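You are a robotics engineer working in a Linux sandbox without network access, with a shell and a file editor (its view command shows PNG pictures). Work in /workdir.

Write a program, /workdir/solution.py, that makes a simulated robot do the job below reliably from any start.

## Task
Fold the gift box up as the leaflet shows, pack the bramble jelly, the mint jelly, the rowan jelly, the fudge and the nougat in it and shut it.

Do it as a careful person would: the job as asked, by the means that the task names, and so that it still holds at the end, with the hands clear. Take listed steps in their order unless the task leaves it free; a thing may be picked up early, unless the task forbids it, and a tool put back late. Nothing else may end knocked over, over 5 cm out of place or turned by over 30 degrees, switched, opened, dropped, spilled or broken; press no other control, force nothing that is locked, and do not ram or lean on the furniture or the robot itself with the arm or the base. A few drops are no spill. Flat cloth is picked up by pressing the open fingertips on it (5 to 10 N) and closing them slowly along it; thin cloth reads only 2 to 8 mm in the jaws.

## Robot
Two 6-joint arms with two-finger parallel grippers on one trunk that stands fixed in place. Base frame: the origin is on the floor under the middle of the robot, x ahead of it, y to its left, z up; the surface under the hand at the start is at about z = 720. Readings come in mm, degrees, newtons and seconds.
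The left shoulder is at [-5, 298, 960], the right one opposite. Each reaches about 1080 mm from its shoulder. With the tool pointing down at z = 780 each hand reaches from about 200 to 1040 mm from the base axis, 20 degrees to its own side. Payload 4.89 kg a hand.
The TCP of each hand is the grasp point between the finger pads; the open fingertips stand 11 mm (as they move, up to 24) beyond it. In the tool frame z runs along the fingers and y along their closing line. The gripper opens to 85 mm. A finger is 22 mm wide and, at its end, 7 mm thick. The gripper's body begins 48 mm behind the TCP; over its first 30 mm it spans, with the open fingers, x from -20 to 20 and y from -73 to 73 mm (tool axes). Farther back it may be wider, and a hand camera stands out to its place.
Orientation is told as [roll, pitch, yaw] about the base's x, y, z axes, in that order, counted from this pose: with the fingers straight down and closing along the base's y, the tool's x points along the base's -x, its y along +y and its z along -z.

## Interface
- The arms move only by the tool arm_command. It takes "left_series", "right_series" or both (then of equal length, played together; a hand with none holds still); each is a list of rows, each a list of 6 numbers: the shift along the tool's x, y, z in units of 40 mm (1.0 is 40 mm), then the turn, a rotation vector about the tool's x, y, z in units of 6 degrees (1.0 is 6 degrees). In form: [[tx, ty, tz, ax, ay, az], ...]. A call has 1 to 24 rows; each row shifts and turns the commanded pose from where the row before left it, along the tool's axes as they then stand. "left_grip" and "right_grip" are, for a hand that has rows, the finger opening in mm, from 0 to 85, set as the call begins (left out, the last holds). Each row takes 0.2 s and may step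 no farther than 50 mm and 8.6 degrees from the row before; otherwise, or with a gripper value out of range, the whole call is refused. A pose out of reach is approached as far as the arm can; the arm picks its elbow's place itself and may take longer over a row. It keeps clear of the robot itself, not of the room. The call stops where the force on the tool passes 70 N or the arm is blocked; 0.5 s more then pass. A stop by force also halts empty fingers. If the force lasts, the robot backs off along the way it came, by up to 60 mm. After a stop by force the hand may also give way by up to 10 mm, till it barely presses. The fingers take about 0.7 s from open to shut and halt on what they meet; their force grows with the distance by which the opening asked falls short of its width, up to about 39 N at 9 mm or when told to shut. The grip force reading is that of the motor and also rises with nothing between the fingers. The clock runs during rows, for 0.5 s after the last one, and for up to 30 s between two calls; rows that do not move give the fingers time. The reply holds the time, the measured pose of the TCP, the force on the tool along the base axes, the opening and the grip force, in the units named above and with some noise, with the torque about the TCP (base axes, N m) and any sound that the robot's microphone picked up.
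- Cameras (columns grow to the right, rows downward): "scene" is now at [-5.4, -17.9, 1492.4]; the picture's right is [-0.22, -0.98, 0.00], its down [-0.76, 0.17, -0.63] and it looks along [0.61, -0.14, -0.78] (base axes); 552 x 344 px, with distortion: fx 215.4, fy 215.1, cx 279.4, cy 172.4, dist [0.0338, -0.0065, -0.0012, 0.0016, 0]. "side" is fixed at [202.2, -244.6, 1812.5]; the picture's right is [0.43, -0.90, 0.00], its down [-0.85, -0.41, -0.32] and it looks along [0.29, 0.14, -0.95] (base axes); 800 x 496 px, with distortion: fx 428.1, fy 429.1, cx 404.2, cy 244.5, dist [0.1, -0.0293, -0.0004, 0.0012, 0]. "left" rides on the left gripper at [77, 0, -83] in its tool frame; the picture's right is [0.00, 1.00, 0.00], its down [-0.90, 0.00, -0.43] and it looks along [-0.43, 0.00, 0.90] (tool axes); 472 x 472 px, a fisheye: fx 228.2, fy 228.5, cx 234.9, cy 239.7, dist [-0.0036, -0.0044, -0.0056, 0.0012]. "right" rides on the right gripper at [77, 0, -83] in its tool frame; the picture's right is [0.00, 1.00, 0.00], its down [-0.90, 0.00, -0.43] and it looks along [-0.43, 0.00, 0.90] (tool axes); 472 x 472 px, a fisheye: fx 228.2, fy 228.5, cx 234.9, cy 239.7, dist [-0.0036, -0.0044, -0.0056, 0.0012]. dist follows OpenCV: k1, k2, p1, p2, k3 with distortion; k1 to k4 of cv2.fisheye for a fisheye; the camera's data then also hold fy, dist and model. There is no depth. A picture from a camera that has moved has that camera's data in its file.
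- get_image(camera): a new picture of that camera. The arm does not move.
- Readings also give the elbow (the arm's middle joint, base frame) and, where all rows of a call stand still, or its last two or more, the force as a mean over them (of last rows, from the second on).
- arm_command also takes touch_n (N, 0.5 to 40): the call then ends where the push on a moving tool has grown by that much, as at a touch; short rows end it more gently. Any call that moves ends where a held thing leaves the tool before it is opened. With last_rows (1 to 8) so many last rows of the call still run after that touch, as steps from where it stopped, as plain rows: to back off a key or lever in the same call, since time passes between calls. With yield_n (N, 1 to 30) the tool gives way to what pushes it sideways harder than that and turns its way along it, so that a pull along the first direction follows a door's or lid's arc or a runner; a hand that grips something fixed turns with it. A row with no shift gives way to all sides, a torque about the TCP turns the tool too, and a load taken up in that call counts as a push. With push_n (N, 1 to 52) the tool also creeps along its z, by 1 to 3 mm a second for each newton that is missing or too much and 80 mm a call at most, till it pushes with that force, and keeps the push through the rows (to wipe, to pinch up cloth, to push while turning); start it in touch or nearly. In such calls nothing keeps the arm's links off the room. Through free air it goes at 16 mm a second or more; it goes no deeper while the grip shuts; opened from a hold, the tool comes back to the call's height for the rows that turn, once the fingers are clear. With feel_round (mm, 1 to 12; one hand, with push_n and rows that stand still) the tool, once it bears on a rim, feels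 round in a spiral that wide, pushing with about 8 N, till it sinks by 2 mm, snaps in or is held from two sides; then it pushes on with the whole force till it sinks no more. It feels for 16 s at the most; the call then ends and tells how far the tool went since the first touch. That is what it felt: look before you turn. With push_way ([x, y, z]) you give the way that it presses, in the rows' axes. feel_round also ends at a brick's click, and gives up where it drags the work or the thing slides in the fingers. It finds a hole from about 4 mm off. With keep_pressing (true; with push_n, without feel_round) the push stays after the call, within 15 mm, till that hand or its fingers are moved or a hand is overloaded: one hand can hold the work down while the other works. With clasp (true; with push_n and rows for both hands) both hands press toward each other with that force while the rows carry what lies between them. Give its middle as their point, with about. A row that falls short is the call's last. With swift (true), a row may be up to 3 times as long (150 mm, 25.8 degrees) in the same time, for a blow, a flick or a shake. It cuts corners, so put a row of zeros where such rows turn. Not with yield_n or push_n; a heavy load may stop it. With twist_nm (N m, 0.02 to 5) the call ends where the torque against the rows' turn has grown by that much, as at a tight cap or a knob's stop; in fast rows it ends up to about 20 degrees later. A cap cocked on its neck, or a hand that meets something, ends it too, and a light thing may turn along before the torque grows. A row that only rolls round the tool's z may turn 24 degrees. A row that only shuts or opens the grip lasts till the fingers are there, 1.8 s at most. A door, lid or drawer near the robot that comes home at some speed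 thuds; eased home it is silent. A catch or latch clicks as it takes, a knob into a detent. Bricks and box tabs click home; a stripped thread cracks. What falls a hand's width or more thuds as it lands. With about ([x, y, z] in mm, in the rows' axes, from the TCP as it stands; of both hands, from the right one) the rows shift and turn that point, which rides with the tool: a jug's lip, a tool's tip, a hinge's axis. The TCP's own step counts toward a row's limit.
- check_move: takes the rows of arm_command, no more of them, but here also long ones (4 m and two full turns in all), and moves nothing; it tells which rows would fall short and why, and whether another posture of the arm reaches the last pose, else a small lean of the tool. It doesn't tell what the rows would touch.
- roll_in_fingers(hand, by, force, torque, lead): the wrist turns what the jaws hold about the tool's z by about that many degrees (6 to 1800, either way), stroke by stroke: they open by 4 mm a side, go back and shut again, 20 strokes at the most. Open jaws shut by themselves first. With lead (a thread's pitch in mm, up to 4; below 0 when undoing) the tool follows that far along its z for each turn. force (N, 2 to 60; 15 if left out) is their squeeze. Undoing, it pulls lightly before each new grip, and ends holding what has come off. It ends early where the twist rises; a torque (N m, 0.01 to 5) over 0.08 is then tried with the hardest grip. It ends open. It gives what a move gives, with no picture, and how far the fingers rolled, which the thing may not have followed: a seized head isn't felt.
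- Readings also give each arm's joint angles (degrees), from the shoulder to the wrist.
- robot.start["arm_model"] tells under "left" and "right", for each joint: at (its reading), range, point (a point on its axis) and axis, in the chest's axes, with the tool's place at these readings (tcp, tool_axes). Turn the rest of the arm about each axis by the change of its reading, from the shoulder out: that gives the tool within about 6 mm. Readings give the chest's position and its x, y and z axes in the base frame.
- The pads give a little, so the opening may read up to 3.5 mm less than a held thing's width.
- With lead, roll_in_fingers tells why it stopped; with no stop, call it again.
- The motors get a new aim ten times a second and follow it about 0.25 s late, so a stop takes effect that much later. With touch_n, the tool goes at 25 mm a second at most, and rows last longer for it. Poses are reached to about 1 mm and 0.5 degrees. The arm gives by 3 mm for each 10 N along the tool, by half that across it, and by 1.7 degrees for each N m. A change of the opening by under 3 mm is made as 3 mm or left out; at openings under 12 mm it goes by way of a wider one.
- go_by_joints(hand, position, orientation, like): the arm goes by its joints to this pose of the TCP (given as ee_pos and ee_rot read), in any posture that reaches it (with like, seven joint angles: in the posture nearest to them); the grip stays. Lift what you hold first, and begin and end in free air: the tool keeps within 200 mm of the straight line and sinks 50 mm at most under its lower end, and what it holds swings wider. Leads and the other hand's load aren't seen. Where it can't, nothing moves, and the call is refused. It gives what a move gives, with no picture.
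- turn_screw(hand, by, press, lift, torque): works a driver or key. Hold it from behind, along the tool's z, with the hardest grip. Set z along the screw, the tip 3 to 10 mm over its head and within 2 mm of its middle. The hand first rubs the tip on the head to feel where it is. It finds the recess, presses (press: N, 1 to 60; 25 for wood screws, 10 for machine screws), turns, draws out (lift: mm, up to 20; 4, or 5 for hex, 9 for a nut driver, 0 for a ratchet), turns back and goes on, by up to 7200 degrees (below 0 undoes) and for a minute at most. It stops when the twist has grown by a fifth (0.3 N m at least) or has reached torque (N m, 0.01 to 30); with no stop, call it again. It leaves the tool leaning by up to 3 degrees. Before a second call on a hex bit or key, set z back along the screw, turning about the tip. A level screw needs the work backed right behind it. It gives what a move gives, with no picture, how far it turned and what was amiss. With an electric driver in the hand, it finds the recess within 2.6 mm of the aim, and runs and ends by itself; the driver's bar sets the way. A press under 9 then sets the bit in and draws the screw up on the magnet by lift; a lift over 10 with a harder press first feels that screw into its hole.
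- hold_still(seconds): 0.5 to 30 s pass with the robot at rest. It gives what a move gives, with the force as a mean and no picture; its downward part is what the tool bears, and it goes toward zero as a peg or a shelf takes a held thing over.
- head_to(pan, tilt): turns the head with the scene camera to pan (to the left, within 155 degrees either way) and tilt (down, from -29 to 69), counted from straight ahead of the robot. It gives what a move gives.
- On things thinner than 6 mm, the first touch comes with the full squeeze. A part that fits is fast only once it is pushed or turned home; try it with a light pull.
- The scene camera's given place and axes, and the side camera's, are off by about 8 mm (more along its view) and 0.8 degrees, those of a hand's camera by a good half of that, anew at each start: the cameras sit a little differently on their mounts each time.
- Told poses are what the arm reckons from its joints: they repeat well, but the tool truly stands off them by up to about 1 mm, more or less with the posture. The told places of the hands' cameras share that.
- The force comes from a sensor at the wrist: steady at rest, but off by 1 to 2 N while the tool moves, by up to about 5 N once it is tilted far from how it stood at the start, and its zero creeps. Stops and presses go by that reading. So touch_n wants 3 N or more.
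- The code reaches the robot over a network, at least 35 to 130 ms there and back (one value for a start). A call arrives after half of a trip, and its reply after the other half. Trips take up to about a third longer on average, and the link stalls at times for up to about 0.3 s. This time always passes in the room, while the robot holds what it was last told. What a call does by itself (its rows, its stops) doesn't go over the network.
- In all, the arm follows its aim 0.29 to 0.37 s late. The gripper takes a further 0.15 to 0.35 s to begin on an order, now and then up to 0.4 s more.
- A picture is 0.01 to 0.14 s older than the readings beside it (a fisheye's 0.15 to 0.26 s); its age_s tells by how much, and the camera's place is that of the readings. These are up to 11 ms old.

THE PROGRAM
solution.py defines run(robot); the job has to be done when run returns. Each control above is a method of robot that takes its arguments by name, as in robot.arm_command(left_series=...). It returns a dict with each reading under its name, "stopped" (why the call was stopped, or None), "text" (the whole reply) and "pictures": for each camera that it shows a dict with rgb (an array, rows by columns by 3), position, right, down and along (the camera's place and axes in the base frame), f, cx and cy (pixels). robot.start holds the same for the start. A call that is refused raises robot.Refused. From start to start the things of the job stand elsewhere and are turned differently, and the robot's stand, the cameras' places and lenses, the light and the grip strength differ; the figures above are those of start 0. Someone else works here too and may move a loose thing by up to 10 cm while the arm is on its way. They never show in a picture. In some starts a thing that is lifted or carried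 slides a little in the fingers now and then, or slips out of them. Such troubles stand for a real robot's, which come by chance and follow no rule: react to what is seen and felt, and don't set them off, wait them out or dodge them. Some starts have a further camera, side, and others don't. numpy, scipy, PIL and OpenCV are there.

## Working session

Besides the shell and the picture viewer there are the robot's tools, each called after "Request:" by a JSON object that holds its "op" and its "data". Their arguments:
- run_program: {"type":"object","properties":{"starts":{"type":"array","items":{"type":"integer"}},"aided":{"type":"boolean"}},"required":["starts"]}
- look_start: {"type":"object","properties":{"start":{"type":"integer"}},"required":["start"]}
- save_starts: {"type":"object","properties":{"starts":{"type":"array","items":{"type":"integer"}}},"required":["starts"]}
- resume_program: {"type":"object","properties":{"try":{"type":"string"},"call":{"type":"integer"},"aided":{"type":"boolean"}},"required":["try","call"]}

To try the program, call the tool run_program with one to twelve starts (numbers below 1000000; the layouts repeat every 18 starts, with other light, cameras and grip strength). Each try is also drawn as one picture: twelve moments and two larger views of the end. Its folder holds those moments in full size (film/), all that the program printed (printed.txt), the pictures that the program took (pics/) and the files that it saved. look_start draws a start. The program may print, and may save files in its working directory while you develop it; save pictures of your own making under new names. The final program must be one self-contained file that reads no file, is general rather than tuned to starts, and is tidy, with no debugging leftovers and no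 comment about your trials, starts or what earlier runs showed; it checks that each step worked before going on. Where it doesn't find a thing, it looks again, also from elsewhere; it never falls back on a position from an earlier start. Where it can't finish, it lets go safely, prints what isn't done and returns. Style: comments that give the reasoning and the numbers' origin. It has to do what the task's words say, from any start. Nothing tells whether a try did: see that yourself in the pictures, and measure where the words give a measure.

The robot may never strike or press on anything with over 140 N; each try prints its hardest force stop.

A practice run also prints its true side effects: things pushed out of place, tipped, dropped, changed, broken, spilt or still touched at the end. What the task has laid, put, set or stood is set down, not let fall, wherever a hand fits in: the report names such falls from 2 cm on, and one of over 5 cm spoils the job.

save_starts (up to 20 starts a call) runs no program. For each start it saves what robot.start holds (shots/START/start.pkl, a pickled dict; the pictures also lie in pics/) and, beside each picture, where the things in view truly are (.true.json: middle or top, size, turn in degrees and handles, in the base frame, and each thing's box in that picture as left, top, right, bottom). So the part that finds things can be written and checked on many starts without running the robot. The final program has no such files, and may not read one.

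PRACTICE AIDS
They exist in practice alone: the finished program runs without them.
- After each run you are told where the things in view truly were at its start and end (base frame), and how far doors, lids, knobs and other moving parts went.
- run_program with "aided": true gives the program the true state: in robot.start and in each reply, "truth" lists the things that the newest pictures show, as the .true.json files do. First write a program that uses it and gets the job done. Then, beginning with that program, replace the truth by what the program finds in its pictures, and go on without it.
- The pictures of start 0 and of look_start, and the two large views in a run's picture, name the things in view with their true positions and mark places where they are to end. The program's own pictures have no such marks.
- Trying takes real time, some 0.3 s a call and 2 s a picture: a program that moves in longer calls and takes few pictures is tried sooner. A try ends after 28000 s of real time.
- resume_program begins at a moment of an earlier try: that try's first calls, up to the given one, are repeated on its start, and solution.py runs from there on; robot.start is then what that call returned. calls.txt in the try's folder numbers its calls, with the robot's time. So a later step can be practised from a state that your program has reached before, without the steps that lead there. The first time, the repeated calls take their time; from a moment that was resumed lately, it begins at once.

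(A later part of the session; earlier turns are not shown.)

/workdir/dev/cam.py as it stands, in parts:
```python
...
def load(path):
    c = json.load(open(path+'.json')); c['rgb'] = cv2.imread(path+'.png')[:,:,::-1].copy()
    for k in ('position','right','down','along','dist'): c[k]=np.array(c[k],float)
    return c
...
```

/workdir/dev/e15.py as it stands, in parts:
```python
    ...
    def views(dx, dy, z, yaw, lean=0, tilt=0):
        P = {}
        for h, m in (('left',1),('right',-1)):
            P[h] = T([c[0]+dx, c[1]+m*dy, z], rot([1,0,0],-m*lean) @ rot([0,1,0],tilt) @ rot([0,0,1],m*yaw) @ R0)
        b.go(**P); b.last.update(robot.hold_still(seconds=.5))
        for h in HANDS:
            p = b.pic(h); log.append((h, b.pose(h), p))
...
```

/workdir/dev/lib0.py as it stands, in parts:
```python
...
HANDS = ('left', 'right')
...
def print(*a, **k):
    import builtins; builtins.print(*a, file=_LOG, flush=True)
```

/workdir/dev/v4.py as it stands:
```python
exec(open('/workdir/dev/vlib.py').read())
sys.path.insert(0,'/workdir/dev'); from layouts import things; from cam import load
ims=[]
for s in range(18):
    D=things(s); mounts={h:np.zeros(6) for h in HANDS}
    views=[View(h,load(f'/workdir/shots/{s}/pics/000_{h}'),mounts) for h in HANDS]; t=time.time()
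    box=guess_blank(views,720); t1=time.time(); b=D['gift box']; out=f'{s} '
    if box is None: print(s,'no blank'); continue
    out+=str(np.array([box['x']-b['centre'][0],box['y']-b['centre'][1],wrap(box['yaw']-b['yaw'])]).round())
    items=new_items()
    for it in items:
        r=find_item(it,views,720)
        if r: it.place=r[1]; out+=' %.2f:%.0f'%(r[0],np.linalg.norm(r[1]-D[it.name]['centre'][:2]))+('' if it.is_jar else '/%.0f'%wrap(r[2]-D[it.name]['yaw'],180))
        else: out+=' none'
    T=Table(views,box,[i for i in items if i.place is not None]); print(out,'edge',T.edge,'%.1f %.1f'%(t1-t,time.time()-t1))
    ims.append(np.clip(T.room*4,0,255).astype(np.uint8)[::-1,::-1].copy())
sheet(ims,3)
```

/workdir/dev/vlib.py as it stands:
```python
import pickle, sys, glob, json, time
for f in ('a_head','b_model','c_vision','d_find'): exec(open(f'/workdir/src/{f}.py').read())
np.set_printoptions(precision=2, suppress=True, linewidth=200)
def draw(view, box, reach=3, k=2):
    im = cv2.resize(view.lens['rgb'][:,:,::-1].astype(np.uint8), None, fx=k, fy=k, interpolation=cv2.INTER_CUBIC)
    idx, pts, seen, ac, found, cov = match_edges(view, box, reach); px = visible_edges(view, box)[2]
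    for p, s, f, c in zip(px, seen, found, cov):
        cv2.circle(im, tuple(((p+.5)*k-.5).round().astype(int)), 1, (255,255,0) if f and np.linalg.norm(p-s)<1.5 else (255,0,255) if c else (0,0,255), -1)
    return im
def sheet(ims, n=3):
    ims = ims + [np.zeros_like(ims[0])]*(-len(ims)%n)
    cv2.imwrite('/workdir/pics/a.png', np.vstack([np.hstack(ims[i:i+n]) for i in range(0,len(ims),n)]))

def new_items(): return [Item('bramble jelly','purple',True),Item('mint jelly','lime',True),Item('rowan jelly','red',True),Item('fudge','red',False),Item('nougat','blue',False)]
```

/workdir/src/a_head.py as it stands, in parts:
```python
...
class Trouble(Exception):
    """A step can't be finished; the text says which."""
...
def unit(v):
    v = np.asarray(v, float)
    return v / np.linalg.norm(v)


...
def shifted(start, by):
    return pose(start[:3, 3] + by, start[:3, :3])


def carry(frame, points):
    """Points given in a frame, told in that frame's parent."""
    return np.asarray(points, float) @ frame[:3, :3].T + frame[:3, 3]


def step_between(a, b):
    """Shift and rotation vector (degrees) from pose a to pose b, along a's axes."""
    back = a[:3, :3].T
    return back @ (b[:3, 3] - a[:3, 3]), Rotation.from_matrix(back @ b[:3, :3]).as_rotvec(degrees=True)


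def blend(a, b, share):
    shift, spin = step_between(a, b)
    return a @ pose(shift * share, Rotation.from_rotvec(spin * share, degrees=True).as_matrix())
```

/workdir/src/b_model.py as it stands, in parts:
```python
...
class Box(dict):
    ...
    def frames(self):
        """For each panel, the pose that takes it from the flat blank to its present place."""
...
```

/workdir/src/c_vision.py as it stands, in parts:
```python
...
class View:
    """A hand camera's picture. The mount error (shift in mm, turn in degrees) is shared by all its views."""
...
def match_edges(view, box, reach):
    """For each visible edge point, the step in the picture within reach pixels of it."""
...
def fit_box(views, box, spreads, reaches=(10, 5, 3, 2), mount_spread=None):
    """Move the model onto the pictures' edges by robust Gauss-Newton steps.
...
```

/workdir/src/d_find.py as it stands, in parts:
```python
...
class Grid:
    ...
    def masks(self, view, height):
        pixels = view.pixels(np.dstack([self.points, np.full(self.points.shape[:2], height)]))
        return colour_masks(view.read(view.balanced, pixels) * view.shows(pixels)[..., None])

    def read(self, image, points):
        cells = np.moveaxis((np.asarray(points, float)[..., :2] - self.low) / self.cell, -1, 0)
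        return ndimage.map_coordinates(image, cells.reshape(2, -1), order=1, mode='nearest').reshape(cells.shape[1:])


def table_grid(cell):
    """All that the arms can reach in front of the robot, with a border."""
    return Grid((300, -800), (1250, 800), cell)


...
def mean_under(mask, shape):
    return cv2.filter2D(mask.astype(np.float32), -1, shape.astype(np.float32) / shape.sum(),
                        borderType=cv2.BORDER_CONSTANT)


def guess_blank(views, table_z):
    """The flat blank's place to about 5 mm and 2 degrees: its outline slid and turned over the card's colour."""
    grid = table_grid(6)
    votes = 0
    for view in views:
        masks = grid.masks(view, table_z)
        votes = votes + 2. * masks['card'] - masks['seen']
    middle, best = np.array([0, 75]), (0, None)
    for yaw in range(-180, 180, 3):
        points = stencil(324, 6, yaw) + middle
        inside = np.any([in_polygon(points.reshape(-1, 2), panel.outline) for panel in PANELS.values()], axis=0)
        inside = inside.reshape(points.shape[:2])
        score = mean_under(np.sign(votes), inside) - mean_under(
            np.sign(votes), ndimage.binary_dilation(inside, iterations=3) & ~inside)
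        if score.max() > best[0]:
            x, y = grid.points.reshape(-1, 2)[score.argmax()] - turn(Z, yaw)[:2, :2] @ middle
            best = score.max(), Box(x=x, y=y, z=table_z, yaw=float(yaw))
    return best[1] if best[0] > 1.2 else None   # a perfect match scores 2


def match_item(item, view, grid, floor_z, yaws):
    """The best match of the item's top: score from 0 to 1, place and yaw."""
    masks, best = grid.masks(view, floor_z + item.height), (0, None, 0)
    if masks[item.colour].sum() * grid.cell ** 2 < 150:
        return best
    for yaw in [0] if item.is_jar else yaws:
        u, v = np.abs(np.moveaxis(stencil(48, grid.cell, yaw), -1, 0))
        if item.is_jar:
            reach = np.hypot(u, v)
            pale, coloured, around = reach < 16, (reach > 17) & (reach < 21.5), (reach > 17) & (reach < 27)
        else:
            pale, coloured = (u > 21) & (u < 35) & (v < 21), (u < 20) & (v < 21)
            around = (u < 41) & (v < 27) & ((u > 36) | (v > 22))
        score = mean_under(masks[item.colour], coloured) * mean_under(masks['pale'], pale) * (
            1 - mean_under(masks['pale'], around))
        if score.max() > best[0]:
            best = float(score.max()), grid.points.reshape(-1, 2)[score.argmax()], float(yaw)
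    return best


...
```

View /workdir/pics/a.png

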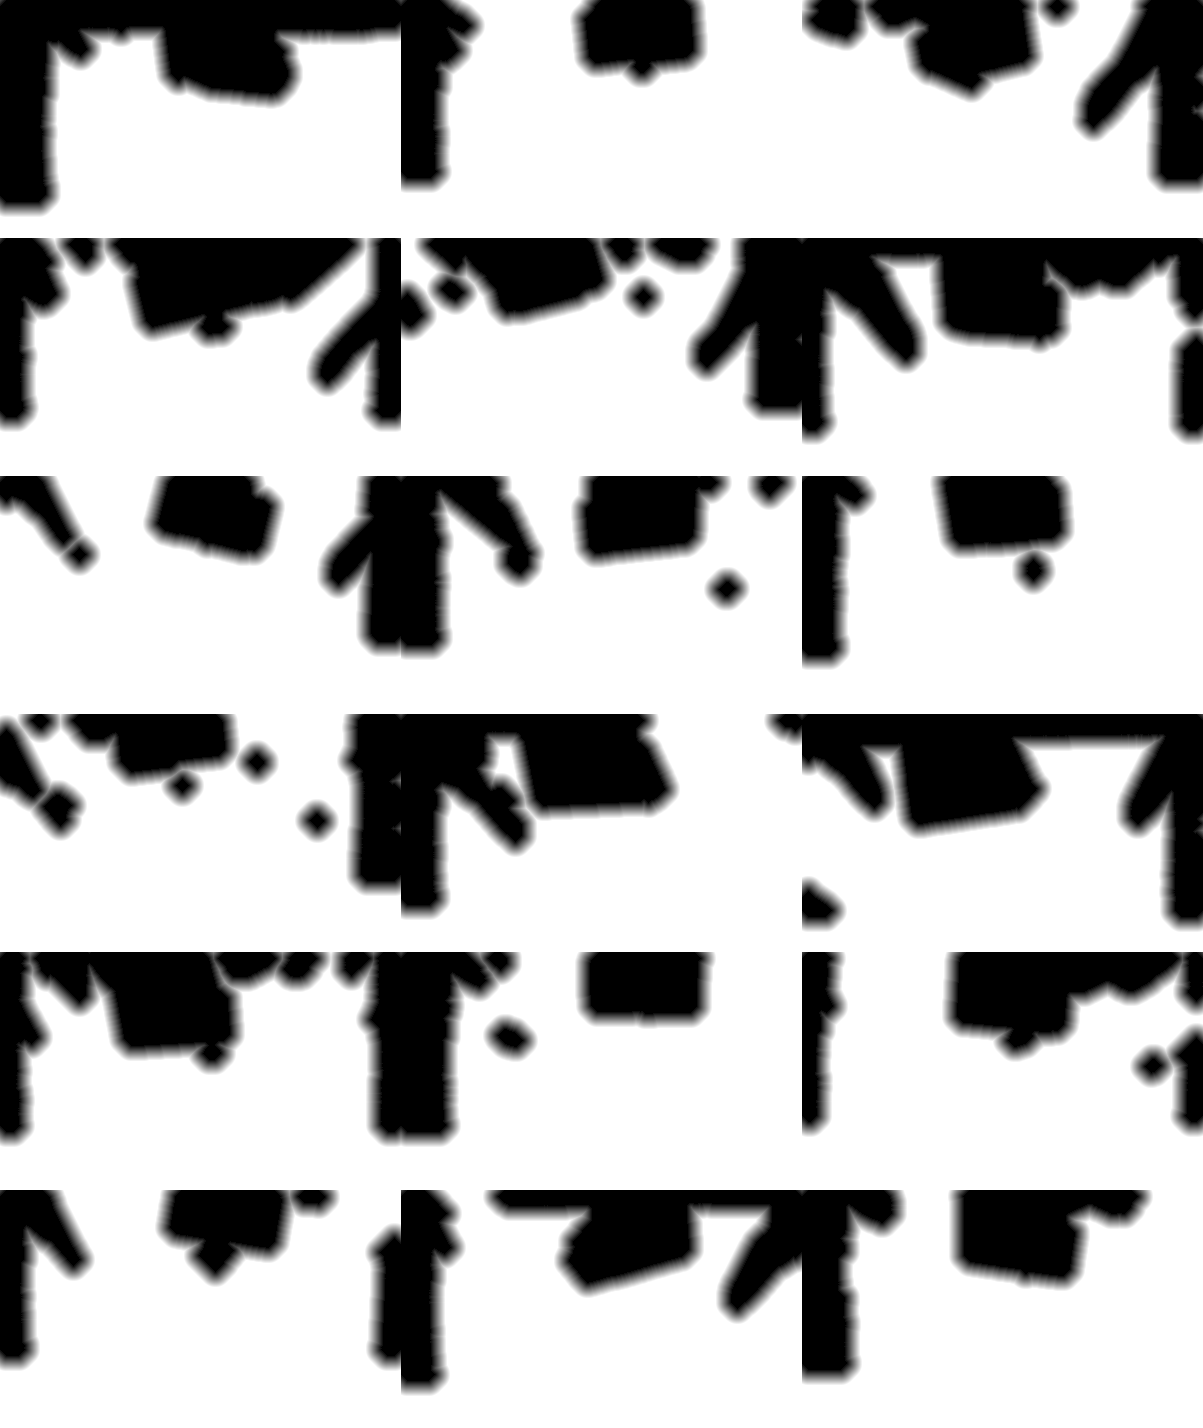

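```bash
cd /workdir; cat runs/*/log.txt | grep -E "STOPPED|TEXT" | sed -E 's/[0-9.]+/N/g' | sort | uniq -c | sort -rn | cut -c1-420; for r in 017 024 026 029 030; do echo "## $r"; cat runs/$r*/log.txt | cut -c1-150 | head -64; done 2>/dev/null | sed -n 1,175p
```

```text
     24    TEXT ["right joints allow a turn about the tool's z of: [N, -N]"]
     11 STOPPED stopped in row N (right hand): the held thing left the tool; the commanded pose is now the measured one
      5    TEXT ['hardest press of base, trunk or arm so far: N N', 'stops so far: N, the hardest at N N']
      3 STOPPED stopped in row N (left hand): the held thing left the tool; the commanded pose is now the measured one
      3    TEXT ["right joints allow a turn about the tool's z of: [N, -N]", 'stopped in row N (right hand): the held thing left the tool; the commanded pose is now the measured one']
      3    TEXT ["left joints allow a turn about the tool's z of: [N, -N]", "right joints allow a turn about the tool's z of: [N, -N]"]
      2 STOPPED stopped in row N (left hand): the force on the tool passed its limit at N N (the readings are from after the stop); the commanded pose is now the measured one
      2    TEXT ['the right wrist leant on something, up to N N', 'hardest press of base, trunk or arm so far: N N', 'stops so far: N, the hardest at N N']
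      1    TEXT ['left hand out of reach, approached as far as the arm can: row N (row N: the arm would meet the other arm; short by N mm and N degrees)']
      1    TEXT ['left hand out of reach, approached as far as the arm can: row N (row N: the arm would meet the other arm; short by N mm and N degrees)', 'hardest press of base, trunk or arm so far: N N', 'stops so far: N, the hardest at N N']
      1    TEXT ['heard: click, click']
      1    TEXT ["left joints allow a turn about the tool's z of: [N, -N]"]
## 017
   TRUTH LS=79.6 RS=78.6 LBE=-1.4 [([713.0, -84.0, 721.0], -2.0, 0)]
ear 45 [-1.6 -0.7  0. ]
ear 90 [-0.3 -1.   0.2]
ear 138 [ 0.3 -0.7 -0.1]
   TRUTH LS=79.7 RS=78.6 LFE=139.6 LBE=-1.4 [([713.0, -84.0, 721.0], -2.0, 0)]
   TRUTH LS=78.0 RS=78.6 LFE=82.6 LBE=-1.4 [([714.0, -84.0, 721.0], -2.0, 0)]
ear 45 [ 1.7 -0.1  0.4]
ear 90 [ 0.9 -0.9  0.3]
ear 138 [-0.5 -1.1  0.1]
   TRUTH LS=78.0 RS=78.9 RFE=137.6 LBE=-1.4 [([714.0, -84.0, 721.0], -2.0, 0)]
   TRUTH LS=78.0 RS=77.0 RFE=81.2 LBE=-1.3 [([714.0, -84.0, 721.0], -2.0, 0)]
press right [-2.3  1.2 15.3]
ear 45 [-1.2  0.6 -0.2]
ear 90 [-0.2  1.   0.1]
ear 138 [ 0.8  1.5 -0.2]
   TRUTH LS=80.1 RS=77.0 LFE=82.5 RFE=81.2 LBE=139.4 [([714.0, -84.0, 721.0], -2.0, 0)]
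   TRUTH LS=78.3 RS=77.0 LFE=82.5 RFE=81.2 LBE=82.5 [([714.0, -84.0, 721.0], -2.0, 0)]
ear 45 [ 0.5  0.9 -0.3]
ear 90 [ 0.6  1.3 -0.6]
ear 138 [-0.8  0.9  0.4]
   TRUTH LS=78.3 RS=79.0 LFE=82.5 RFE=81.2 RBE=138.7 [([714.0, -84.0, 721.0], -2.0, 0)]
   TRUTH LS=78.3 RS=76.8 LFE=82.5 RFE=81.2 RBE=82.0 [([714.0, -84.0, 721.0], -2.0, 0)]
   TRUTH LFE=82.5 RFE=81.2 LBE=82.5 RBE=82.0 [([714.0, -84.0, 722.0], -2.0, 0)]
## 024
   TRUTH LS=77.5 LFE=89.0 RFE=89.0 LBE=82.5 RBE=82.0 FW=87.9 WT=7.7 IW=6.9 [([714.0, -83.0, 721.0], -2.0, 0)]
   TEXT ["right joints allow a turn about the tool's z of: [250.0, -100.0]"]
   TEXT ["right joints allow a turn about the tool's z of: [250.0, -100.0]"]
[3] 150 F [-0.6  1.7  4.9] w 0.0 err [-1.1  1.4  2.3] []
   TRUTH LS=75.9 LFE=87.9 RFE=88.4 LBE=82.5 RBE=82.0 FW=79.1 WT=52.3 IW=13.8 [([714.0, -83.0, 721.0], -2.0, 0)]
   TEXT ["right joints allow a turn about the tool's z of: [250.0, -100.0]"]
[6] 180 F [-1.2  4.3 11.1] w 0.0 err [-0.9  2.3  6.2] []
   TRUTH LS=81.6 LFE=96.0 RFE=97.0 LBE=82.5 RBE=82.0 FW=80.1 WT=49.0 IW=49.7 [([714.0, -83.0, 721.0], -2.0, 0)]
   TEXT ["right joints allow a turn about the tool's z of: [250.0, -100.0]"]
[9] 215 F [-0.2  1.2  3.9] w 0.0 err [-1.1  0.7  2. ] []
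   TRUTH LS=89.4 LFE=89.3 RFE=89.3 LBE=82.5 RBE=82.0 FW=85.3 WT=76.9 IW=55.1 [([714.0, -83.0, 721.0], -2.0, 0)]
   TEXT ["right joints allow a turn about the tool's z of: [250.0, -90.0]", 'stopped in row 16 (right hand): the held thing left the tool; the command
STOPPED stopped in row 16 (right hand): the held thing left the tool; the commanded pose is now the measured one
   TEXT ["left joints allow a turn about the tool's z of: [190.0, -150.0]", "right joints allow a turn about the tool's z of: [250.0, -90.0]"]
[13] top F [-1.6  1.4  5.4] w 0.0 err [-0.8  1.4  2.7] []
   TRUTH LS=84.3 LFE=86.6 RFE=86.6 LBE=82.5 RBE=82.0 FW=71.0 WT=61.0 IW=43.5 [([714.0, -83.0, 721.0], -2.0, 0)]
   TEXT ["right joints allow a turn about the tool's z of: [250.0, -90.0]"]
[16] 48 F [-4.7  2.6 15.6] w 0.0 err [-0.7  2.   7.7] []
   TRUTH LS=85.5 LFE=87.0 RFE=87.0 LBE=82.5 RBE=82.0 FW=71.3 WT=61.0 IW=47.3 [([715.0, -83.0, 721.0], -2.0, 0)]
   TEXT ["right joints allow a turn about the tool's z of: [250.0, -90.0]"]
[19] 42 F [-8.8  2.6 27.4] w 0.0 err [-0.7  2.  12.6] []
   TRUTH LS=86.5 LFE=87.3 RFE=87.3 LBE=82.5 RBE=82.0 FW=70.8 WT=65.8 IW=43.6 [([715.0, -83.0, 721.0], -2.0, 0)]
   TEXT ["right joints allow a turn about the tool's z of: [250.0, -90.0]"]
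[22] 36 F [-11.3  -3.   35.9] w 0.0 err [-0.7  0.5 16.4] []
   TRUTH LS=90.0 LFE=88.3 RFE=88.3 LBE=82.5 RBE=82.0 FW=67.6 WT=80.0 IW=33.6 [([715.0, -83.0, 721.0], -2.0, 0)]
[24] dwelt F [-11.3  -3.   35.9] w 0.0 err [-0.7  0.5 16.4] []
   TRUTH LS=90.1 LFE=88.4 RFE=88.4 LBE=82.5 RBE=82.0 FW=67.4 WT=80.1 IW=33.5 [([715.0, -83.0, 721.0], -2.0, 0)]
   TEXT ["right joints allow a turn about the tool's z of: [250.0, -90.0]", 'stopped in row 10 (right hand): the held thing left the tool; the command
STOPPED stopped in row 10 (right hand): the held thing left the tool; the commanded pose is now the measured one
   TEXT ["left joints allow a turn about the tool's z of: [190.0, -150.0]", "right joints allow a turn about the tool's z of: [250.0, -90.0]"]
[28] free F [-0.4 -0.2 -0.6] w 0.0 err [-0.3  0.1 -0.1] []
   TRUTH LS=80.0 RS=79.0 LFE=82.6 LBE=82.5 RBE=82.0 FW=50.8 WT=46.5 IW=30.1 [([715.0, -84.0, 721.0], -2.0, 0)]
   TEXT ["right joints allow a turn about the tool's z of: [250.0, -90.0]"]
   TEXT ["right joints allow a turn about the tool's z of: [190.0, -150.0]"]
   TEXT ["right joints allow a turn about the tool's z of: [180.0, -160.0]"]
[33] up F [-0.3 -5.   2.1] w 85.1 err [ 1.1 -0.5  0.8] []
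   TRUTH LS=78.7 LFE=90.6 RFE=93.1 LBE=82.5 RBE=82.0 FW=84.4 WT=43.3 IW=29.4 [([716.0, -84.0, 721.0], -2.0, 0)]
   TEXT ["right joints allow a turn about the tool's z of: [180.0, -160.0]"]
[36] 52 F [-1.8 -2.9 -0.8] w 52.9 err [ 0.3  0.4 -0.7] []
   TRUTH LS=78.3 LFE=92.4 RFE=94.6 LBE=82.5 RBE=82.0 FW=85.9 WT=41.1 IW=28.7 [([716.0, -84.0, 721.0], -2.0, 0)]
   TEXT ["right joints allow a turn about the tool's z of: [170.0, -170.0]"]
[39] (180, 50) F [-0.6 -3.   5.3] w 50.7 err [ 0.7 -0.3  2.3] []
   TRUTH LS=80.4 LFE=101.9 RFE=104.8 LBE=82.5 RBE=82.0 FW=92.2 WT=40.7 IW=41.6 [([716.0, -84.0, 721.0], -2.0, 0)]
   TEXT ["right joints allow a turn about the tool's z of: [170.0, -180.0]"]
   TEXT ["right joints allow a turn about the tool's z of: [160.0, -180.0]"]
[43] (200, 44) F [-2.9  0.4 14.9] w 47.7 err [1.  2.1 7.8] []
   TRUTH LS=82.4 LFE=101.3 RFE=104.4 LBE=82.5 RBE=82.0 FW=91.6 WT=41.0 IW=55.1 [([716.0, -84.0, 721.0], -2.0, 0)]
   TEXT ["right joints allow a turn about the tool's z of: [160.0, -180.0]"]
   TEXT ["right joints allow a turn about the tool's z of: [160.0, -180.0]", 'stopped in row 2 (right hand): the held thing left the tool; the command
STOPPED stopped in row 2 (right hand): the held thing left the tool; the commanded pose is now the measured one
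   TEXT ["left joints allow a turn about the tool's z of: [190.0, -150.0]", "right joints allow a turn about the tool's z of: [160.0, -180.0]"]
[48] (220, 38) F [ 1.6 -0.9  2.3] w 38.1 err [ 0.6 -0.2  1.5] []
   TRUTH LS=86.5 LFE=92.3 RFE=92.3 LBE=82.5 RBE=82.0 FW=89.4 WT=65.0 IW=63.6 [([716.0, -84.0, 721.0], -2.0, 0)]
   TEXT ["right joints allow a turn about the tool's z of: [160.0, -180.0]"]
   TEXT ["right joints allow a turn about the tool's z of: [160.0, -180.0]"]
[52] (240, 29) F [ 0.8 -1.3  3.7] w 30.0 err [ 0.3 -0.   2.1] []
   TRUTH LS=87.8 LFE=91.2 RFE=91.2 LBE=82.5 RBE=81.9 FW=89.3 WT=73.8 IW=73.5 [([716.0, -84.0, 721.0], -2.0, 0)]
   TEXT ["right joints allow a turn about the tool's z of: [160.0, -180.0]"]
   TEXT ["right joints allow a turn about the tool's z of: [160.0, -180.0]"]
[56] (260, 16) F [0.3 0.  6.7] w 18.5 err [-0.1  0.7  3.6] []
   TRUTH LS=88.5 LFE=90.2 RFE=90.2 LBE=82.5 RBE=81.9 FW=89.2 WT=80.8 IW=85.5 [([716.0, -84.0, 721.0], -2.0, 0)]
   TEXT ["right joints allow a turn about the tool's z of: [160.0, -180.0]"]
[59] loose F [-2.   4.4  9.3] w 16.3 err [-0.1  2.2  5.2] []
   TRUTH LS=88.4 LFE=89.5 RFE=89.5 LBE=82.5 RBE=81.9 FW=88.9 WT=76.6 IW=92.8 [([716.0, -84.0, 721.0], -2.0, 0)]
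## 026
   TRUTH LS=89.1 LFE=89.6 LBE=82.4 RBE=81.9 FW=89.4 WT=87.2 IW=92.0 [([715.0, -84.0, 722.0], -2.0, 0)]
press right [-0.4  0.4 23.5]
table [0.  0.  4.6]
push [-15.4   4.1   8.8]
over [-14.5   3.    0.9]
both [-7.   1.9 -2.2]
[15] max F [-1.9 -0.1  4.6] w 0.0 err [ 0.2 -1.   2.1] []
   TRUTH LS=89.1 RS=89.1 LBE=82.4 RBE=81.9 LW=144.3 RW=0.1 [([715.0, -85.0, 722.0], -3.0, 0)]
STOPPED stopped in row 7 (left hand): the held thing left the tool; the commanded pose is now the measured one
[19] rest F [ 0.   0.2 -1. ] w 0.0 err [ 0.1 -0.4  0.4] []
   TRUTH LS=89.1 RS=89.1 LBE=82.4 RBE=81.9 LW=85.8 RW=0.1 [([715.0, -85.0, 722.0], -3.0, 0)]
   TRUTH LS=89.1 RS=89.1 LBE=82.4 RBE=81.9 LW=85.8 RW=0.1 [([715.0, -85.0, 722.0], -3.0, 0)]
table [ 0.  -0.5  3.4]
push [16.6 -1.3  0.6]
over [14.8  1.5 -2.2]
both [10.7  2.2 -2.4]
[30] max F [ 1.  -1.2  5. ] w 0.0 err [ 1.  -0.1  2.7] []
   TRUTH LS=89.1 RS=89.1 LBE=82.4 RBE=81.9 LW=85.8 RW=143.8 [([714.0, -84.0, 722.0], -2.0, 0)]
STOPPED stopped in row 7 (left hand): the held thing left the tool; the commanded pose is now the measured one
[34] rest F [-0.4 -0.1 -0.4] w 0.0 err [-0.7 -0.3  0.1] []
   TRUTH LS=89.1 RS=89.1 LBE=82.4 RBE=81.9 LW=85.8 RW=85.8 [([714.0, -84.0, 722.0], -2.0, 0)]
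   TRUTH LS=89.1 RS=89.1 LBE=82.4 RBE=81.9 LW=85.8 RW=85.8 [([714.0, -84.0, 722.0], -2.0, 0)]
table [ 0.4 -0.3  3. ]
push [ 2.6 15.5  2.9]
over [ 2.3 15.2 -2.3]
both [-0.5 11.  -2. ]
[45] max F [0.4 1.9 2.6] w 0.0 err [-0.3 -0.2  2. ] []
   TRUTH LS=89.1 RS=89.1 LBE=82.4 RBE=81.9 LW=85.8 RW=85.8 FL=154.0 [([716.0, -87.0, 722.0], -2.0, 0)]
STOPPED stopped in row 10 (left hand): the held thing left the tool; the commanded pose is now the measured one
[49] rest F [-0.3 -0.5 -0.4] w 0.0 err [-0.9  0.3  0.7] []
   TRUTH LS=89.1 RS=89.0 LBE=82.4 RBE=81.9 LW=85.8 RW=85.8 FL=92.1 [([716.0, -87.0, 722.0], -2.0, 0)]
   TRUTH LS=89.1 RS=89.0 LBE=82.4 RBE=81.9 LW=85.8 RW=85.8 FL=92.1 [([716.0, -87.0, 722.0], -2.0, 0)]
## 029
   TRUTH LS=89.1 RS=89.0 LBE=82.4 RBE=81.9 LW=85.8 RW=85.8 FL=92.1 [([716.0, -87.0, 722.0], -2.0, 0)]
press right [-1.1  0.4 25.3]
table [-0.4 -0.2  3.4]
push [ 1.6 12.   2.4]
over [ 1.2 14.1  0.2]
both [-0.3  8.1  0.6]
[12] under F [-0.5  8.3  0.7] w 50.3 err [-0.8  3.6 -0.3] []
   TRUTH LS=89.0 RS=89.0 LFE=89.6 FW=89.4 WT=87.1 IW=92.1 LID=3.4 LW=85.8 FL=99.9 [([716.0, -88.0, 721.0], -2.0, 0)]
[15] ramp F [-0.9  7.8  7.8] w 50.7 err [-0.   2.4  3.3] []
   TRUTH LS=89.0 RS=89.0 LFE=89.6 FW=89.4 WT=87.1 IW=92.1 LID=4.0 RW=85.7 FL=92.1 [([716.0, -88.0, 721.0], -2.0, 0)]
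[17] 40 F [-0.5  2.7  0.3] w 50.0 err [-0.3  0.9 -0.3] []
   TRUTH LS=89.0 RS=88.9 LFE=89.6 FW=89.4 WT=87.1 IW=92.1 LID=15.3 RW=85.7 FL=92.1 [([716.0, -88.0, 721.0], -2.0, 0)]
[19] 100 F [-0.9  2.5  2.1] w 50.0 err [-0.   0.5  0.6] []
   TRUTH LS=89.0 RS=89.0 LFE=89.6 FW=89.4 WT=87.1 IW=92.1 LID=19.1 LW=85.8 FL=92.1 [([716.0, -88.0, 721.0], -2.0, 0)]
[21] rest F [-0.8  1.2  1.6] w 50.0 err [-0.4  0.2  0.2] []
   TRUTH LS=89.0 RS=89.0 LFE=89.6 RFE=89.6 LBE=84.8 FW=89.4 WT=87.1 IW=92.1 FL=92.1 [([716.0, -88.0, 721.0], -2.0, 0)]
   TRUTH LS=89.0 RS=89.0 LFE=89.6 RFE=89.6 FW=89.4 WT=87.1 IW=92.1 LID=6.4 FL=92.1 [([716.0, -88.0, 721.0], -2.0, 0)]
press right [-1.1  0.7 15. ]
[31] 135 F [-0.6  2.1  1.8] w 0.0 err [-0.   0.2  1.3] []
   TRUTH LFE=89.6 RFE=89.6 FW=89.4 WT=87.1 IW=92.1 LID=43.9 LW=85.8 RW=85.7 FL=92.1 [([716.0, -88.0, 722.0], -2.0, 0)]
[36] 150 F [-1.   1.3  2. ] w 0.0 err [0.3 0.3 1.3] []
   TRUTH LFE=89.6 RFE=89.6 FW=89.4 WT=87.1 IW=92.1 LID=57.7 LW=87.0 RW=87.0 FL=92.1 [([716.0, -94.0, 721.0], -2.0, 0)]
[39] 158 F [-0.4  0.8  2. ] w 0.0 err [0.5 0.2 0.9] []
   TRUTH LFE=89.6 RFE=89.6 FW=89.4 WT=87.1 IW=92.1 LID=65.9 LW=87.2 RW=87.2 FL=92.1 [([716.0, -96.0, 721.0], -2.0, 0)]
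[42] 163 F [-0.4  1.1  2. ] w 0.0 err [-0.2  0.6  0.6] []
   TRUTH LFE=89.6 RFE=89.6 FW=89.4 WT=87.1 IW=92.1 LID=71.3 LW=87.4 RW=87.4 FL=92.1 [([715.0, -96.0, 721.0], -2.0, 0)]
[45] 168 F [-2.9  4.7 12. ] w 0.0 err [0.2 1.5 6.1] []
   TRUTH LFE=89.6 RFE=89.6 FW=89.4 WT=87.1 IW=92.1 LID=74.0 LW=87.4 RW=87.4 FL=92.1 [([716.0, -97.0, 721.0], -2.0, 0)]
[48] 173 F [-7.8 12.5 33.8] w 0.0 err [ 0.3  3.6 17.9] []
   TRUTH LFE=89.6 RFE=89.6 FW=89.4 WT=89.4 IW=89.8 LID=74.1 LW=87.4 RW=87.4 FL=92.1 [([716.0, -97.0, 721.0], -2.0, 0)]
[51] 177 F [-12.6  17.3  50.4] w 0.0 err [ 0.6  4.3 27.6] []
   TRUTH LFE=89.6 RFE=89.6 FW=89.4 WT=93.1 IW=86.1 LID=74.2 LW=87.6 RW=87.6 FL=92.2 [([716.0, -97.0, 721.0], -2.0, 0)]
[54] 180 F [-16.5  20.   65. ] w 0.0 err [ 0.6  4.5 35. ] []
   TRUTH LFE=89.6 RFE=89.6 FW=89.4 WT=95.1 IW=84.1 LID=74.3 LW=87.8 RW=87.8 FL=92.3 [([716.0, -97.0, 721.0], -2.0, 0)]
STOPPED stopped in row 2 (left hand): the force on the tool passed its limit at 75 N (the readings are from after the stop); the commanded pose is now
[57] 183 F [-2.3  2.   6.2] w 0.0 err [0. 0. 0.] []
   TRUTH LFE=89.6 RFE=89.6 FW=89.4 WT=94.9 IW=84.3 LID=74.4 LW=87.8 RW=87.8 FL=92.3 [([717.0, -98.0, 721.0], -2.0, 0)]
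[60] off F [-0.2  0.9  0.1] w 0.0 err [ 0.7  0.  -2.1] []
   TRUTH LS=89.7 RS=89.7 FW=89.5 WT=94.9 IW=84.3 LID=62.5 LW=87.7 RW=87.7 FL=92.0 [([717.0, -98.0, 722.0], -2.0, 0)]
## 030
   TRUTH LFE=89.6 RFE=89.6 FW=89.4 WT=87.1 IW=92.1 LID=71.3 LW=87.4 RW=87.4 FL=92.1 [([715.0, -96.0, 721.0], -2.0, 0)]
[4] guide F [ 0.  -1.4 -0.4] w 0.0 err [ 0.1 -0.8 -0.2] []
   TRUTH LFE=89.6 RFE=89.6 FW=89.4 WT=87.1 IW=92.1 LID=71.2 LW=87.4 RW=87.4 FL=102.2 [([716.0, -96.0, 721.0], -2.0, 0)]
[7] 170 F [0.  1.6 3.2] w 0.0 err [0.8 0.1 1.3] []
   TRUTH LFE=89.6 RFE=89.6 FW=89.4 WT=87.1 IW=92.1 LID=80.0 LW=87.6 RW=87.6 FL=101.3 [([716.0, -95.0, 721.0], -2.0, 0)]
   TRUTH LFE=89.6 RFE=89.6 FW=89.4 WT=87.1 IW=92.1 LID=80.5 LW=87.6 RW=87.6 FL=96.2 [([716.0, -96.0, 721.0], -2.0, 0)]
[13] 174 F [-0.6  1.   1.4] w 0.0 err [0.5 0.2 0.5] []
   TRUTH LFE=89.6 RFE=89.6 FW=89.4 WT=87.1 IW=92.1 LID=85.2 LW=87.7 RW=87.7 FL=94.1 [([716.0, -96.0, 721.0], -2.0, 0)]
[16] 178 F [-0.4  0.3  2.7] w 0.0 err [0.6 0.5 1.3] []
   TRUTH LFE=89.6 RFE=89.6 FW=89.4 WT=87.1 IW=92.1 LID=89.6 LW=87.8 RW=87.8 FL=92.0 [([716.0, -96.0, 721.0], -2.0, 0)]
[19] 181 F [-1.6  0.5  7.7] w 0.0 err [0.6 0.7 3.4] []
   TRUTH LFE=89.6 RFE=89.6 FW=89.4 WT=87.1 IW=92.1 LID=91.9 LW=88.0 RW=88.0 FL=92.0 [([716.0, -96.0, 721.0], -2.0, 0)]
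```

```bash
cd /workdir; grep -l "leant" runs/*/log.txt; grep -h -B3 "leant" runs/*/log.txt | cut -c1-200 | head -12
cat > src/e_arms.py <<'E'

# ---------------------------------------------------------------- the arms

FINGER = 11        # half the width of a finger
GIVE = np.array([0.33, 0.33, 0.45])   # mm that a pressing arm yields per newton, along the base's axes


def tip_length(opening):
    """How far the fingertips stand beyond the TCP: they swing on 57 mm links, 24.3 mm out when shut."""
    return math.sqrt(57.15 ** 2 - (opening / 2 - 6.5) ** 2) - 32.5


def tool_axes(pointing, closing):
    z = unit(pointing)
    y = unit(closing - z * np.dot(closing, z))
    return np.column_stack([np.cross(y, z), y, z])


def tool_at(frame, point, axes, part=(0, 0, tip_length(0))):
    """The TCP's pose that puts a part of the tool on a point, both point and axes given in a frame."""
    result = frame @ pose(np.asarray(point, float) - axes @ part, axes)
    # In a mirrored frame the same gripper results with its two fingers swapped.
    result[:3, 1] *= np.sign(np.linalg.det(frame))
    return result


class Arms:
    """Moves along absolute poses. The robot takes only relative rows, so its commanded pose is tracked here."""

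    def __init__(self, robot):
        self.robot, self.reply = robot, robot.start
        self.aim = {hand: self.pose(hand) for hand in HANDS}
        self.holding = set()   # hands that press on the work and must go on doing so after a stop
        self.clicks = 0

    def pose(self, hand):
        axes = Rotation.from_euler('xyz', self.reply[f'{hand}_ee_rot'], degrees=True).as_matrix() @ DOWN
        return pose(self.reply[f'{hand}_ee_pos'], axes)

    def force(self, hand):
        return np.array(self.reply[f'{hand}_ft_force'])

    def opening(self, hand):
        return self.reply[f'{hand}_grip_width']

    def note(self, reply):
        self.reply = reply
        self.clicks += sum(line.count('click') for line in reply['text'].split('\n') if line.startswith('heard'))

    def wait(self, seconds):
        self.note(self.robot.hold_still(seconds=seconds))

    def rows(self, hand, poses):
        steps = [step_between(a, b) for a, b in zip([self.aim[hand]] + poses, poses)]
        return [[*map(float, shift / 40), *map(float, spin / 6)] for shift, spin in steps]

    def reaches(self, hand, *poses):
        text = self.robot.check_move(**{f'{hand}_series': self.rows(hand, list(poses))})['text']
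        return 'fall short' not in text

    def move(self, paths, grips=None, step=40, spin=8, loaded=False, **options):
        """Take hands through lists of poses together. False if a touch, or the loss of a load, ended it."""
        count = max(map(len, paths.values()))
        corners = {hand: [self.aim[hand], *path] + [path[-1]] * (count - len(path)) for hand, path in paths.items()}
        dense = {hand: [] for hand in paths}
        for i in range(count):
            sizes = [np.linalg.norm(step_between(*path[i:i + 2]), axis=1) / (step, spin) for path in corners.values()]
            parts = max(1, math.ceil(np.max(sizes)))
            for hand, path in corners.items():
                dense[hand] += [blend(path[i], path[i + 1], (j + 1) / parts) for j in range(parts)]
        options.update({f'{hand}_grip': round(float(width), 1) for hand, width in (grips or {}).items()})
        done, total = 0, len(dense[hand])
        while done < total:
            chunk = {hand: path[done:done + 24] for hand, path in dense.items()}
            series = {f'{hand}_series': self.rows(hand, path) for hand, path in chunk.items()}
            self.note(self.robot.arm_command(**series, **options))
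            self.aim.update({hand: path[-1] for hand, path in chunk.items()})
            stop = self.reply['stopped']
            if 'out of reach' in self.reply['text']:
                self.aim.update({hand: self.pose(hand) for hand in (HANDS if stop else paths)})
                raise Trouble('a pose was out of reach')
            if not stop:
                done += 24
                continue
            # A stop sets both commanded poses to the measured ones, which takes a holding hand's push away.
            pushes = {hand: [self.aim[hand]] for hand in self.holding - set(paths)}
            self.aim = {hand: self.pose(hand) for hand in HANDS}
            if 'passed its limit' in stop or 'blocked' in stop:
                raise Trouble(stop)
            if pushes:
                self.move(pushes, step=5)
            if loaded or 'left the tool' not in stop:
                return False
            # A panel that springs off a finger counts as a lost load; go on from the nearest row ahead.
            row = int(re.search(r'row (\d+)', stop).group(1))
            done += max(row - 2, 0)
        return True

    def go(self, hand, *poses, grip=None, **options):
        return self.move({hand: poses}, None if grip is None else {hand: grip}, **options)

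    def grip(self, hand, opening):
        """The fingers start up to 0.75 s late and take 0.7 s; three still rows and the call's end cover most."""
        self.go(hand, *[self.aim[hand]] * 3, grip=opening)
        self.wait(0.5)

    def rise(self, hand, height, **options):
        self.holding.discard(hand)
        here = self.pose(hand)
        self.go(hand, shifted(here, 3 * Z), shifted(here, height * Z), **options)

    def lower(self, hand, goal, **options):
        """Go down through what should be free air."""
        if not self.go(hand, goal, step=10, touch_n=7, **options):
            raise Trouble('a hand met something on its way down')

    def press(self, hand, touching, force):
        """Press with shut fingers, which first meet the work at that pose, and keep pressing."""
        self.go(hand, shifted(touching, 70 * Z), grip=0)
        self.lower(hand, shifted(touching, 7 * Z))
        rest = self.force(hand)
        self.go(hand, shifted(touching, -GIVE * force * Z), step=3)
        for _ in range(4):
            # Sideways forces are evened out too, so that all of the friction is left for holding.
            missing = force * Z - (self.force(hand) - rest)
            if np.abs(missing).max() < 2.5:
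                break
            self.go(hand, shifted(self.aim[hand], -0.9 * GIVE * missing), step=3)
        if (self.force(hand) - rest)[2] < force / 2:
            raise Trouble('the holding hand found nothing to press on')
        self.holding.add(hand)

E
python3 - <<'E'
s=open('/workdir/src/d_find.py').read()
a=s.index("def guess_blank"); b=s.index("def match_item")
s=s[:a]+'''def search_box(views, box, yaws):
    """The box's place to about 6 mm: its outline, as each camera would see it, slid over the card's colour."""
    grid, half = table_grid(6), 80
    votes = [2. * masks['card'] - masks['seen'] for masks in (grid.masks(view, box['z']) for view in views)]
    best = 0, None
    for yaw in yaws:
        turned = box.but({'yaw': float(yaw)})
        outlines = [carry(frame, np.insert(panel.outline, 2, 0, axis=1))
                    for frame, panel in zip(turned.frames(), PANELS.values())]
        score = 0
        for view, vote in zip(views, votes):
            eye, inside = view.eye(), np.zeros((2 * half + 1,) * 2, np.uint8)
            for points in outlines:
                cast = eye + (points - eye) * ((eye[2] - box['z']) / np.maximum(eye[2] - points[:, 2:], 30))
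                cells = (cast[:, :2] - (box['x'], box['y'])) / grid.cell + half
                cv2.fillPoly(inside, [cells[:, ::-1].round().astype(np.int32)], 1)
            border = cv2.dilate(inside, np.ones((7, 7), np.uint8)) - inside
            score = score + (mean_under(vote, inside) - mean_under(vote, border)) / len(views)
        if score.max() > best[0]:
            x, y = grid.points.reshape(-1, 2)[score.argmax()]
            best = score.max(), turned.but({'x': x, 'y': y})
    return best[1] if best[0] > 0.7 else None   # a perfect match that all views show scores 2


def scan_crease(views, box, name, angles):
    """The box with that crease at the angle where its panels' edges find the most steps in the pictures."""
    def carried(panel):
        return panel == name or panel is not None and carried(PANELS[panel].parent)

    moving = np.array([carried(panel) for panel in PANELS])

    def score(angle):
        total = 0
        for view in views:
            index, _, _, _, found, covered = match_edges(view, box.but({name: angle}), 2.5)
            total += np.sum(np.where(found, 1, np.where(covered, 0, -0.5))[moving[EDGE_PANEL[index]]])
        return total

    return box.but({name: float(max(angles, key=score))})


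'''+s[b:]
open('/workdir/src/d_find.py','w').write(s)
E
sed -i 's/box=guess_blank(views,720)/box=search_box(views,Box(x=700,y=0,z=720,yaw=0),range(-180,180,3))/' dev/v4.py; python3 dev/v4.py | cut -c1-22,75-
cat > dev/v7.py <<'E'
exec(open('/workdir/dev/vlib.py').read())
for s in (13,9,16):
    log,B=pickle.load(open(f'/workdir/runs/032_start{s}/views.pkl','rb'))
    box=Box(x=B[0,3],y=B[1,3],z=720,yaw=math.degrees(math.atan2(B[1,0],B[0,0]))); ref=None
    for sub in (range(8),(0,2,4,5,6),(0,2,4,7),(0,3,4,5),(0,2,4,5),(0,1,3,4,6)):
        mounts={h:np.zeros(6) for h in HANDS}; views=[View(h,p,mounts) for i,(h,P,p) in enumerate(log) if i//2 in sub]
        fit,sup=fit_box(views,box,dict(x=20,y=20,z=10,yaw=5),(12,8,4,3,2,2),[5,5,5,.6,.6,.6])
        r=np.r_[[fit[k]-box[k] for k in ('x','y','z','yaw')],mounts['left'],mounts['right']]; ref=r if ref is None else ref
        print(s,sub,r-ref if r is not ref else r)
E
python3 dev/v7.py
```

```text
runs/028_start13/log.txt
   TRUTH LS=89.0 RS=89.0 LFE=89.6 LBE=82.4 FW=89.4 WT=87.1 IW=92.1 LID=4.0 FL=92.1 [([717.0, -88.0, 721.0], -2.0, 0)]
[17] 40 F [-0.3  3.3  0.6] w 50.0 err [-0.3  0.6 -0.1] []
   TRUTH LS=89.0 RS=88.9 LBE=82.5 FW=89.4 WT=87.1 IW=92.1 BW=26.6 LID=15.7 FL=92.1 [([717.0, -88.0, 721.0], -2.0, 0)]
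   TEXT ['the right wrist leant on something, up to 72 N', 'hardest press of base, trunk or arm so far: 68 N', 'stops so far: 1, the hardest at 88 N']
STOPPED stopped in row 15 (left hand): the force on the tool passed its limit at 88 N (the readings are from after the stop); the commanded pose is now the measured one
[19] 100 F [-1.7  8.9  1.5] w 50.7 err [0. 0. 0.] []
   TRUTH LS=89.0 RS=89.0 LBE=88.5 RBE=88.5 WT=87.1 IW=92.1 BW=76.1 LID=1.4 FL=100.0 [([722.0, -116.0, 722.0], -1.0, 0)]
   TEXT ['the right wrist leant on something, up to 36 N', 'hardest press of base, trunk or arm so far: 68 N', 'stops so far: 1, the hardest at 88 N']
0 [ 7. -2.  0.] 0.62:4
1 [  3. -10.   0.] 0.51.4
2 [1. 4. 1.] 0.61:1 0.
3 [-1.  2.  2.] 0.54:6
4 [-6.  3.  2.] 0.65:2.1
5 [-3. -1.  1.] 0.61:3
6 [-1. -8. -1.] 0.72:7
7 [-10.  -2.   0.] 0.7
8 [-3. -4. -1.] 0.68:4
9 [-2.  1. -2.] 0.63:5.5
10 [-1.  0.  0.] 0.61:
11 [0. 3. 1.] 0.78:6 0
12 [-7.  2.  0.] 0.63:.5
13 [-4. -2. -1.] 0.63:
14 [-3. -5.  1.] 0.44: 1.4
15 [ 2. -6. -1.] 0.37: 1.2
16 [-3.  0.  1.] 0.70:1
17 [ 0. -1.  0.] 0.31:5
13 range(0, 8) [ 1.39 -0.71 -0.36  0.01  3.42 -2.99  0.59 -0.4  -0.31 -0.02  4.8   1.78  0.6  -0.49 -0.29  0.32]
13 (0, 2, 4, 5, 6) [ 0.02  0.12  0.14  0.03  0.14  0.01 -0.16  0.   -0.   -0.03 -0.09 -0.01 -0.02 -0.    0.03 -0.01]
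13 (0, 2, 4, 7) [ 0.    0.08  0.56  0.01  0.02  0.26 -0.46 -0.01 -0.   -0.04 -0.31  0.61 -0.44  0.06  0.07  0.01]
13 (0, 3, 4, 5) [-0.1  -0.08 -0.38 -0.02 -0.04 -0.62  0.23 -0.04  0.   -0.01 -0.26 -0.59  0.23 -0.04  0.03 -0.  ]
13 (0, 2, 4, 5) [-0.01  0.12  0.54  0.03  0.09  0.18 -0.51 -0.01  0.   -0.03 -0.19  0.29 -0.28  0.    0.06 -0.02]
13 (0, 1, 3, 4, 6) [-0.13 -0.13 -0.49 -0.01 -0.02 -0.42  0.34 -0.02 -0.01  0.   -0.1  -0.33  0.31  0.   -0.    0.01]
9 range(0, 8) [ 0.02 -0.31 -0.82 -0.41  1.58  1.86  2.14 -0.17  0.2   0.04 -3.15  0.89  9.7   0.73  0.42 -0.23]
9 (0, 2, 4, 5, 6) [ 0.15 -0.04  0.26 -0.04  0.94  0.51 -0.16  0.04 -0.11 -0.01  0.14 -0.04 -0.31 -0.   -0.03  0.06]
9 (0, 2, 4, 7) [ 0.33  0.77  3.94  0.01  0.44  2.27 -3.72  0.07  0.01 -0.07  0.07  2.79 -3.46  0.06 -0.02  0.01]
9 (0, 3, 4, 5) [ 0.1  -0.13 -0.94 -0.01  0.73 -0.6   0.56  0.03 -0.04 -0.06  0.2  -1.    0.45 -0.06 -0.03  0.02]
9 (0, 2, 4, 5) [ 0.16  0.16  1.04 -0.06  1.08  1.35 -0.7   0.09 -0.11 -0.01 -0.12  0.83 -0.87  0.02 -0.01  0.05]
9 (0, 1, 3, 4, 6) [ 0.05  0.11 -0.35  0.01  0.39  0.15  0.31  0.05 -0.03 -0.03  0.29 -0.52  0.15 -0.06 -0.02 -0.01]
16 range(0, 8) [-1.33 -0.53 -0.76  0.29 -3.72 -0.51  2.58 -0.41 -0.16  0.27  3.29 -1.08 -0.19  0.12  0.13 -0.29]
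16 (0, 2, 4, 5, 6) [ 0.13 -0.04  0.08 -0.02  0.36  0.04 -0.04 -0.01 -0.02 -0.02  0.01 -0.   -0.09 -0.01 -0.01  0.03]
16 (0, 2, 4, 7) [ 0.49 -0.13  1.18 -0.09  0.8   1.27 -0.88  0.05 -0.06  0.01 -0.06  1.   -1.19  0.07 -0.05  0.09]
16 (0, 3, 4, 5) [ 0.14  0.06 -0.74 -0.03  0.76 -0.54  0.21  0.01 -0.03 -0.05 -0.19 -0.56  0.56 -0.02  0.02  0.03]
16 (0, 2, 4, 5) [ 0.29 -0.24 -0.21 -0.06  0.91  0.12  0.01  0.02 -0.07 -0.02 -0.06  0.03  0.01  0.01 -0.03  0.05]
16 (0, 1, 3, 4, 6) [ 0.04  0.72 -1.56 -0.05  0.52  0.39  2.16  0.12 -0.05  0.04  0.03 -0.87  1.66 -0.01  0.04  0.06]
```

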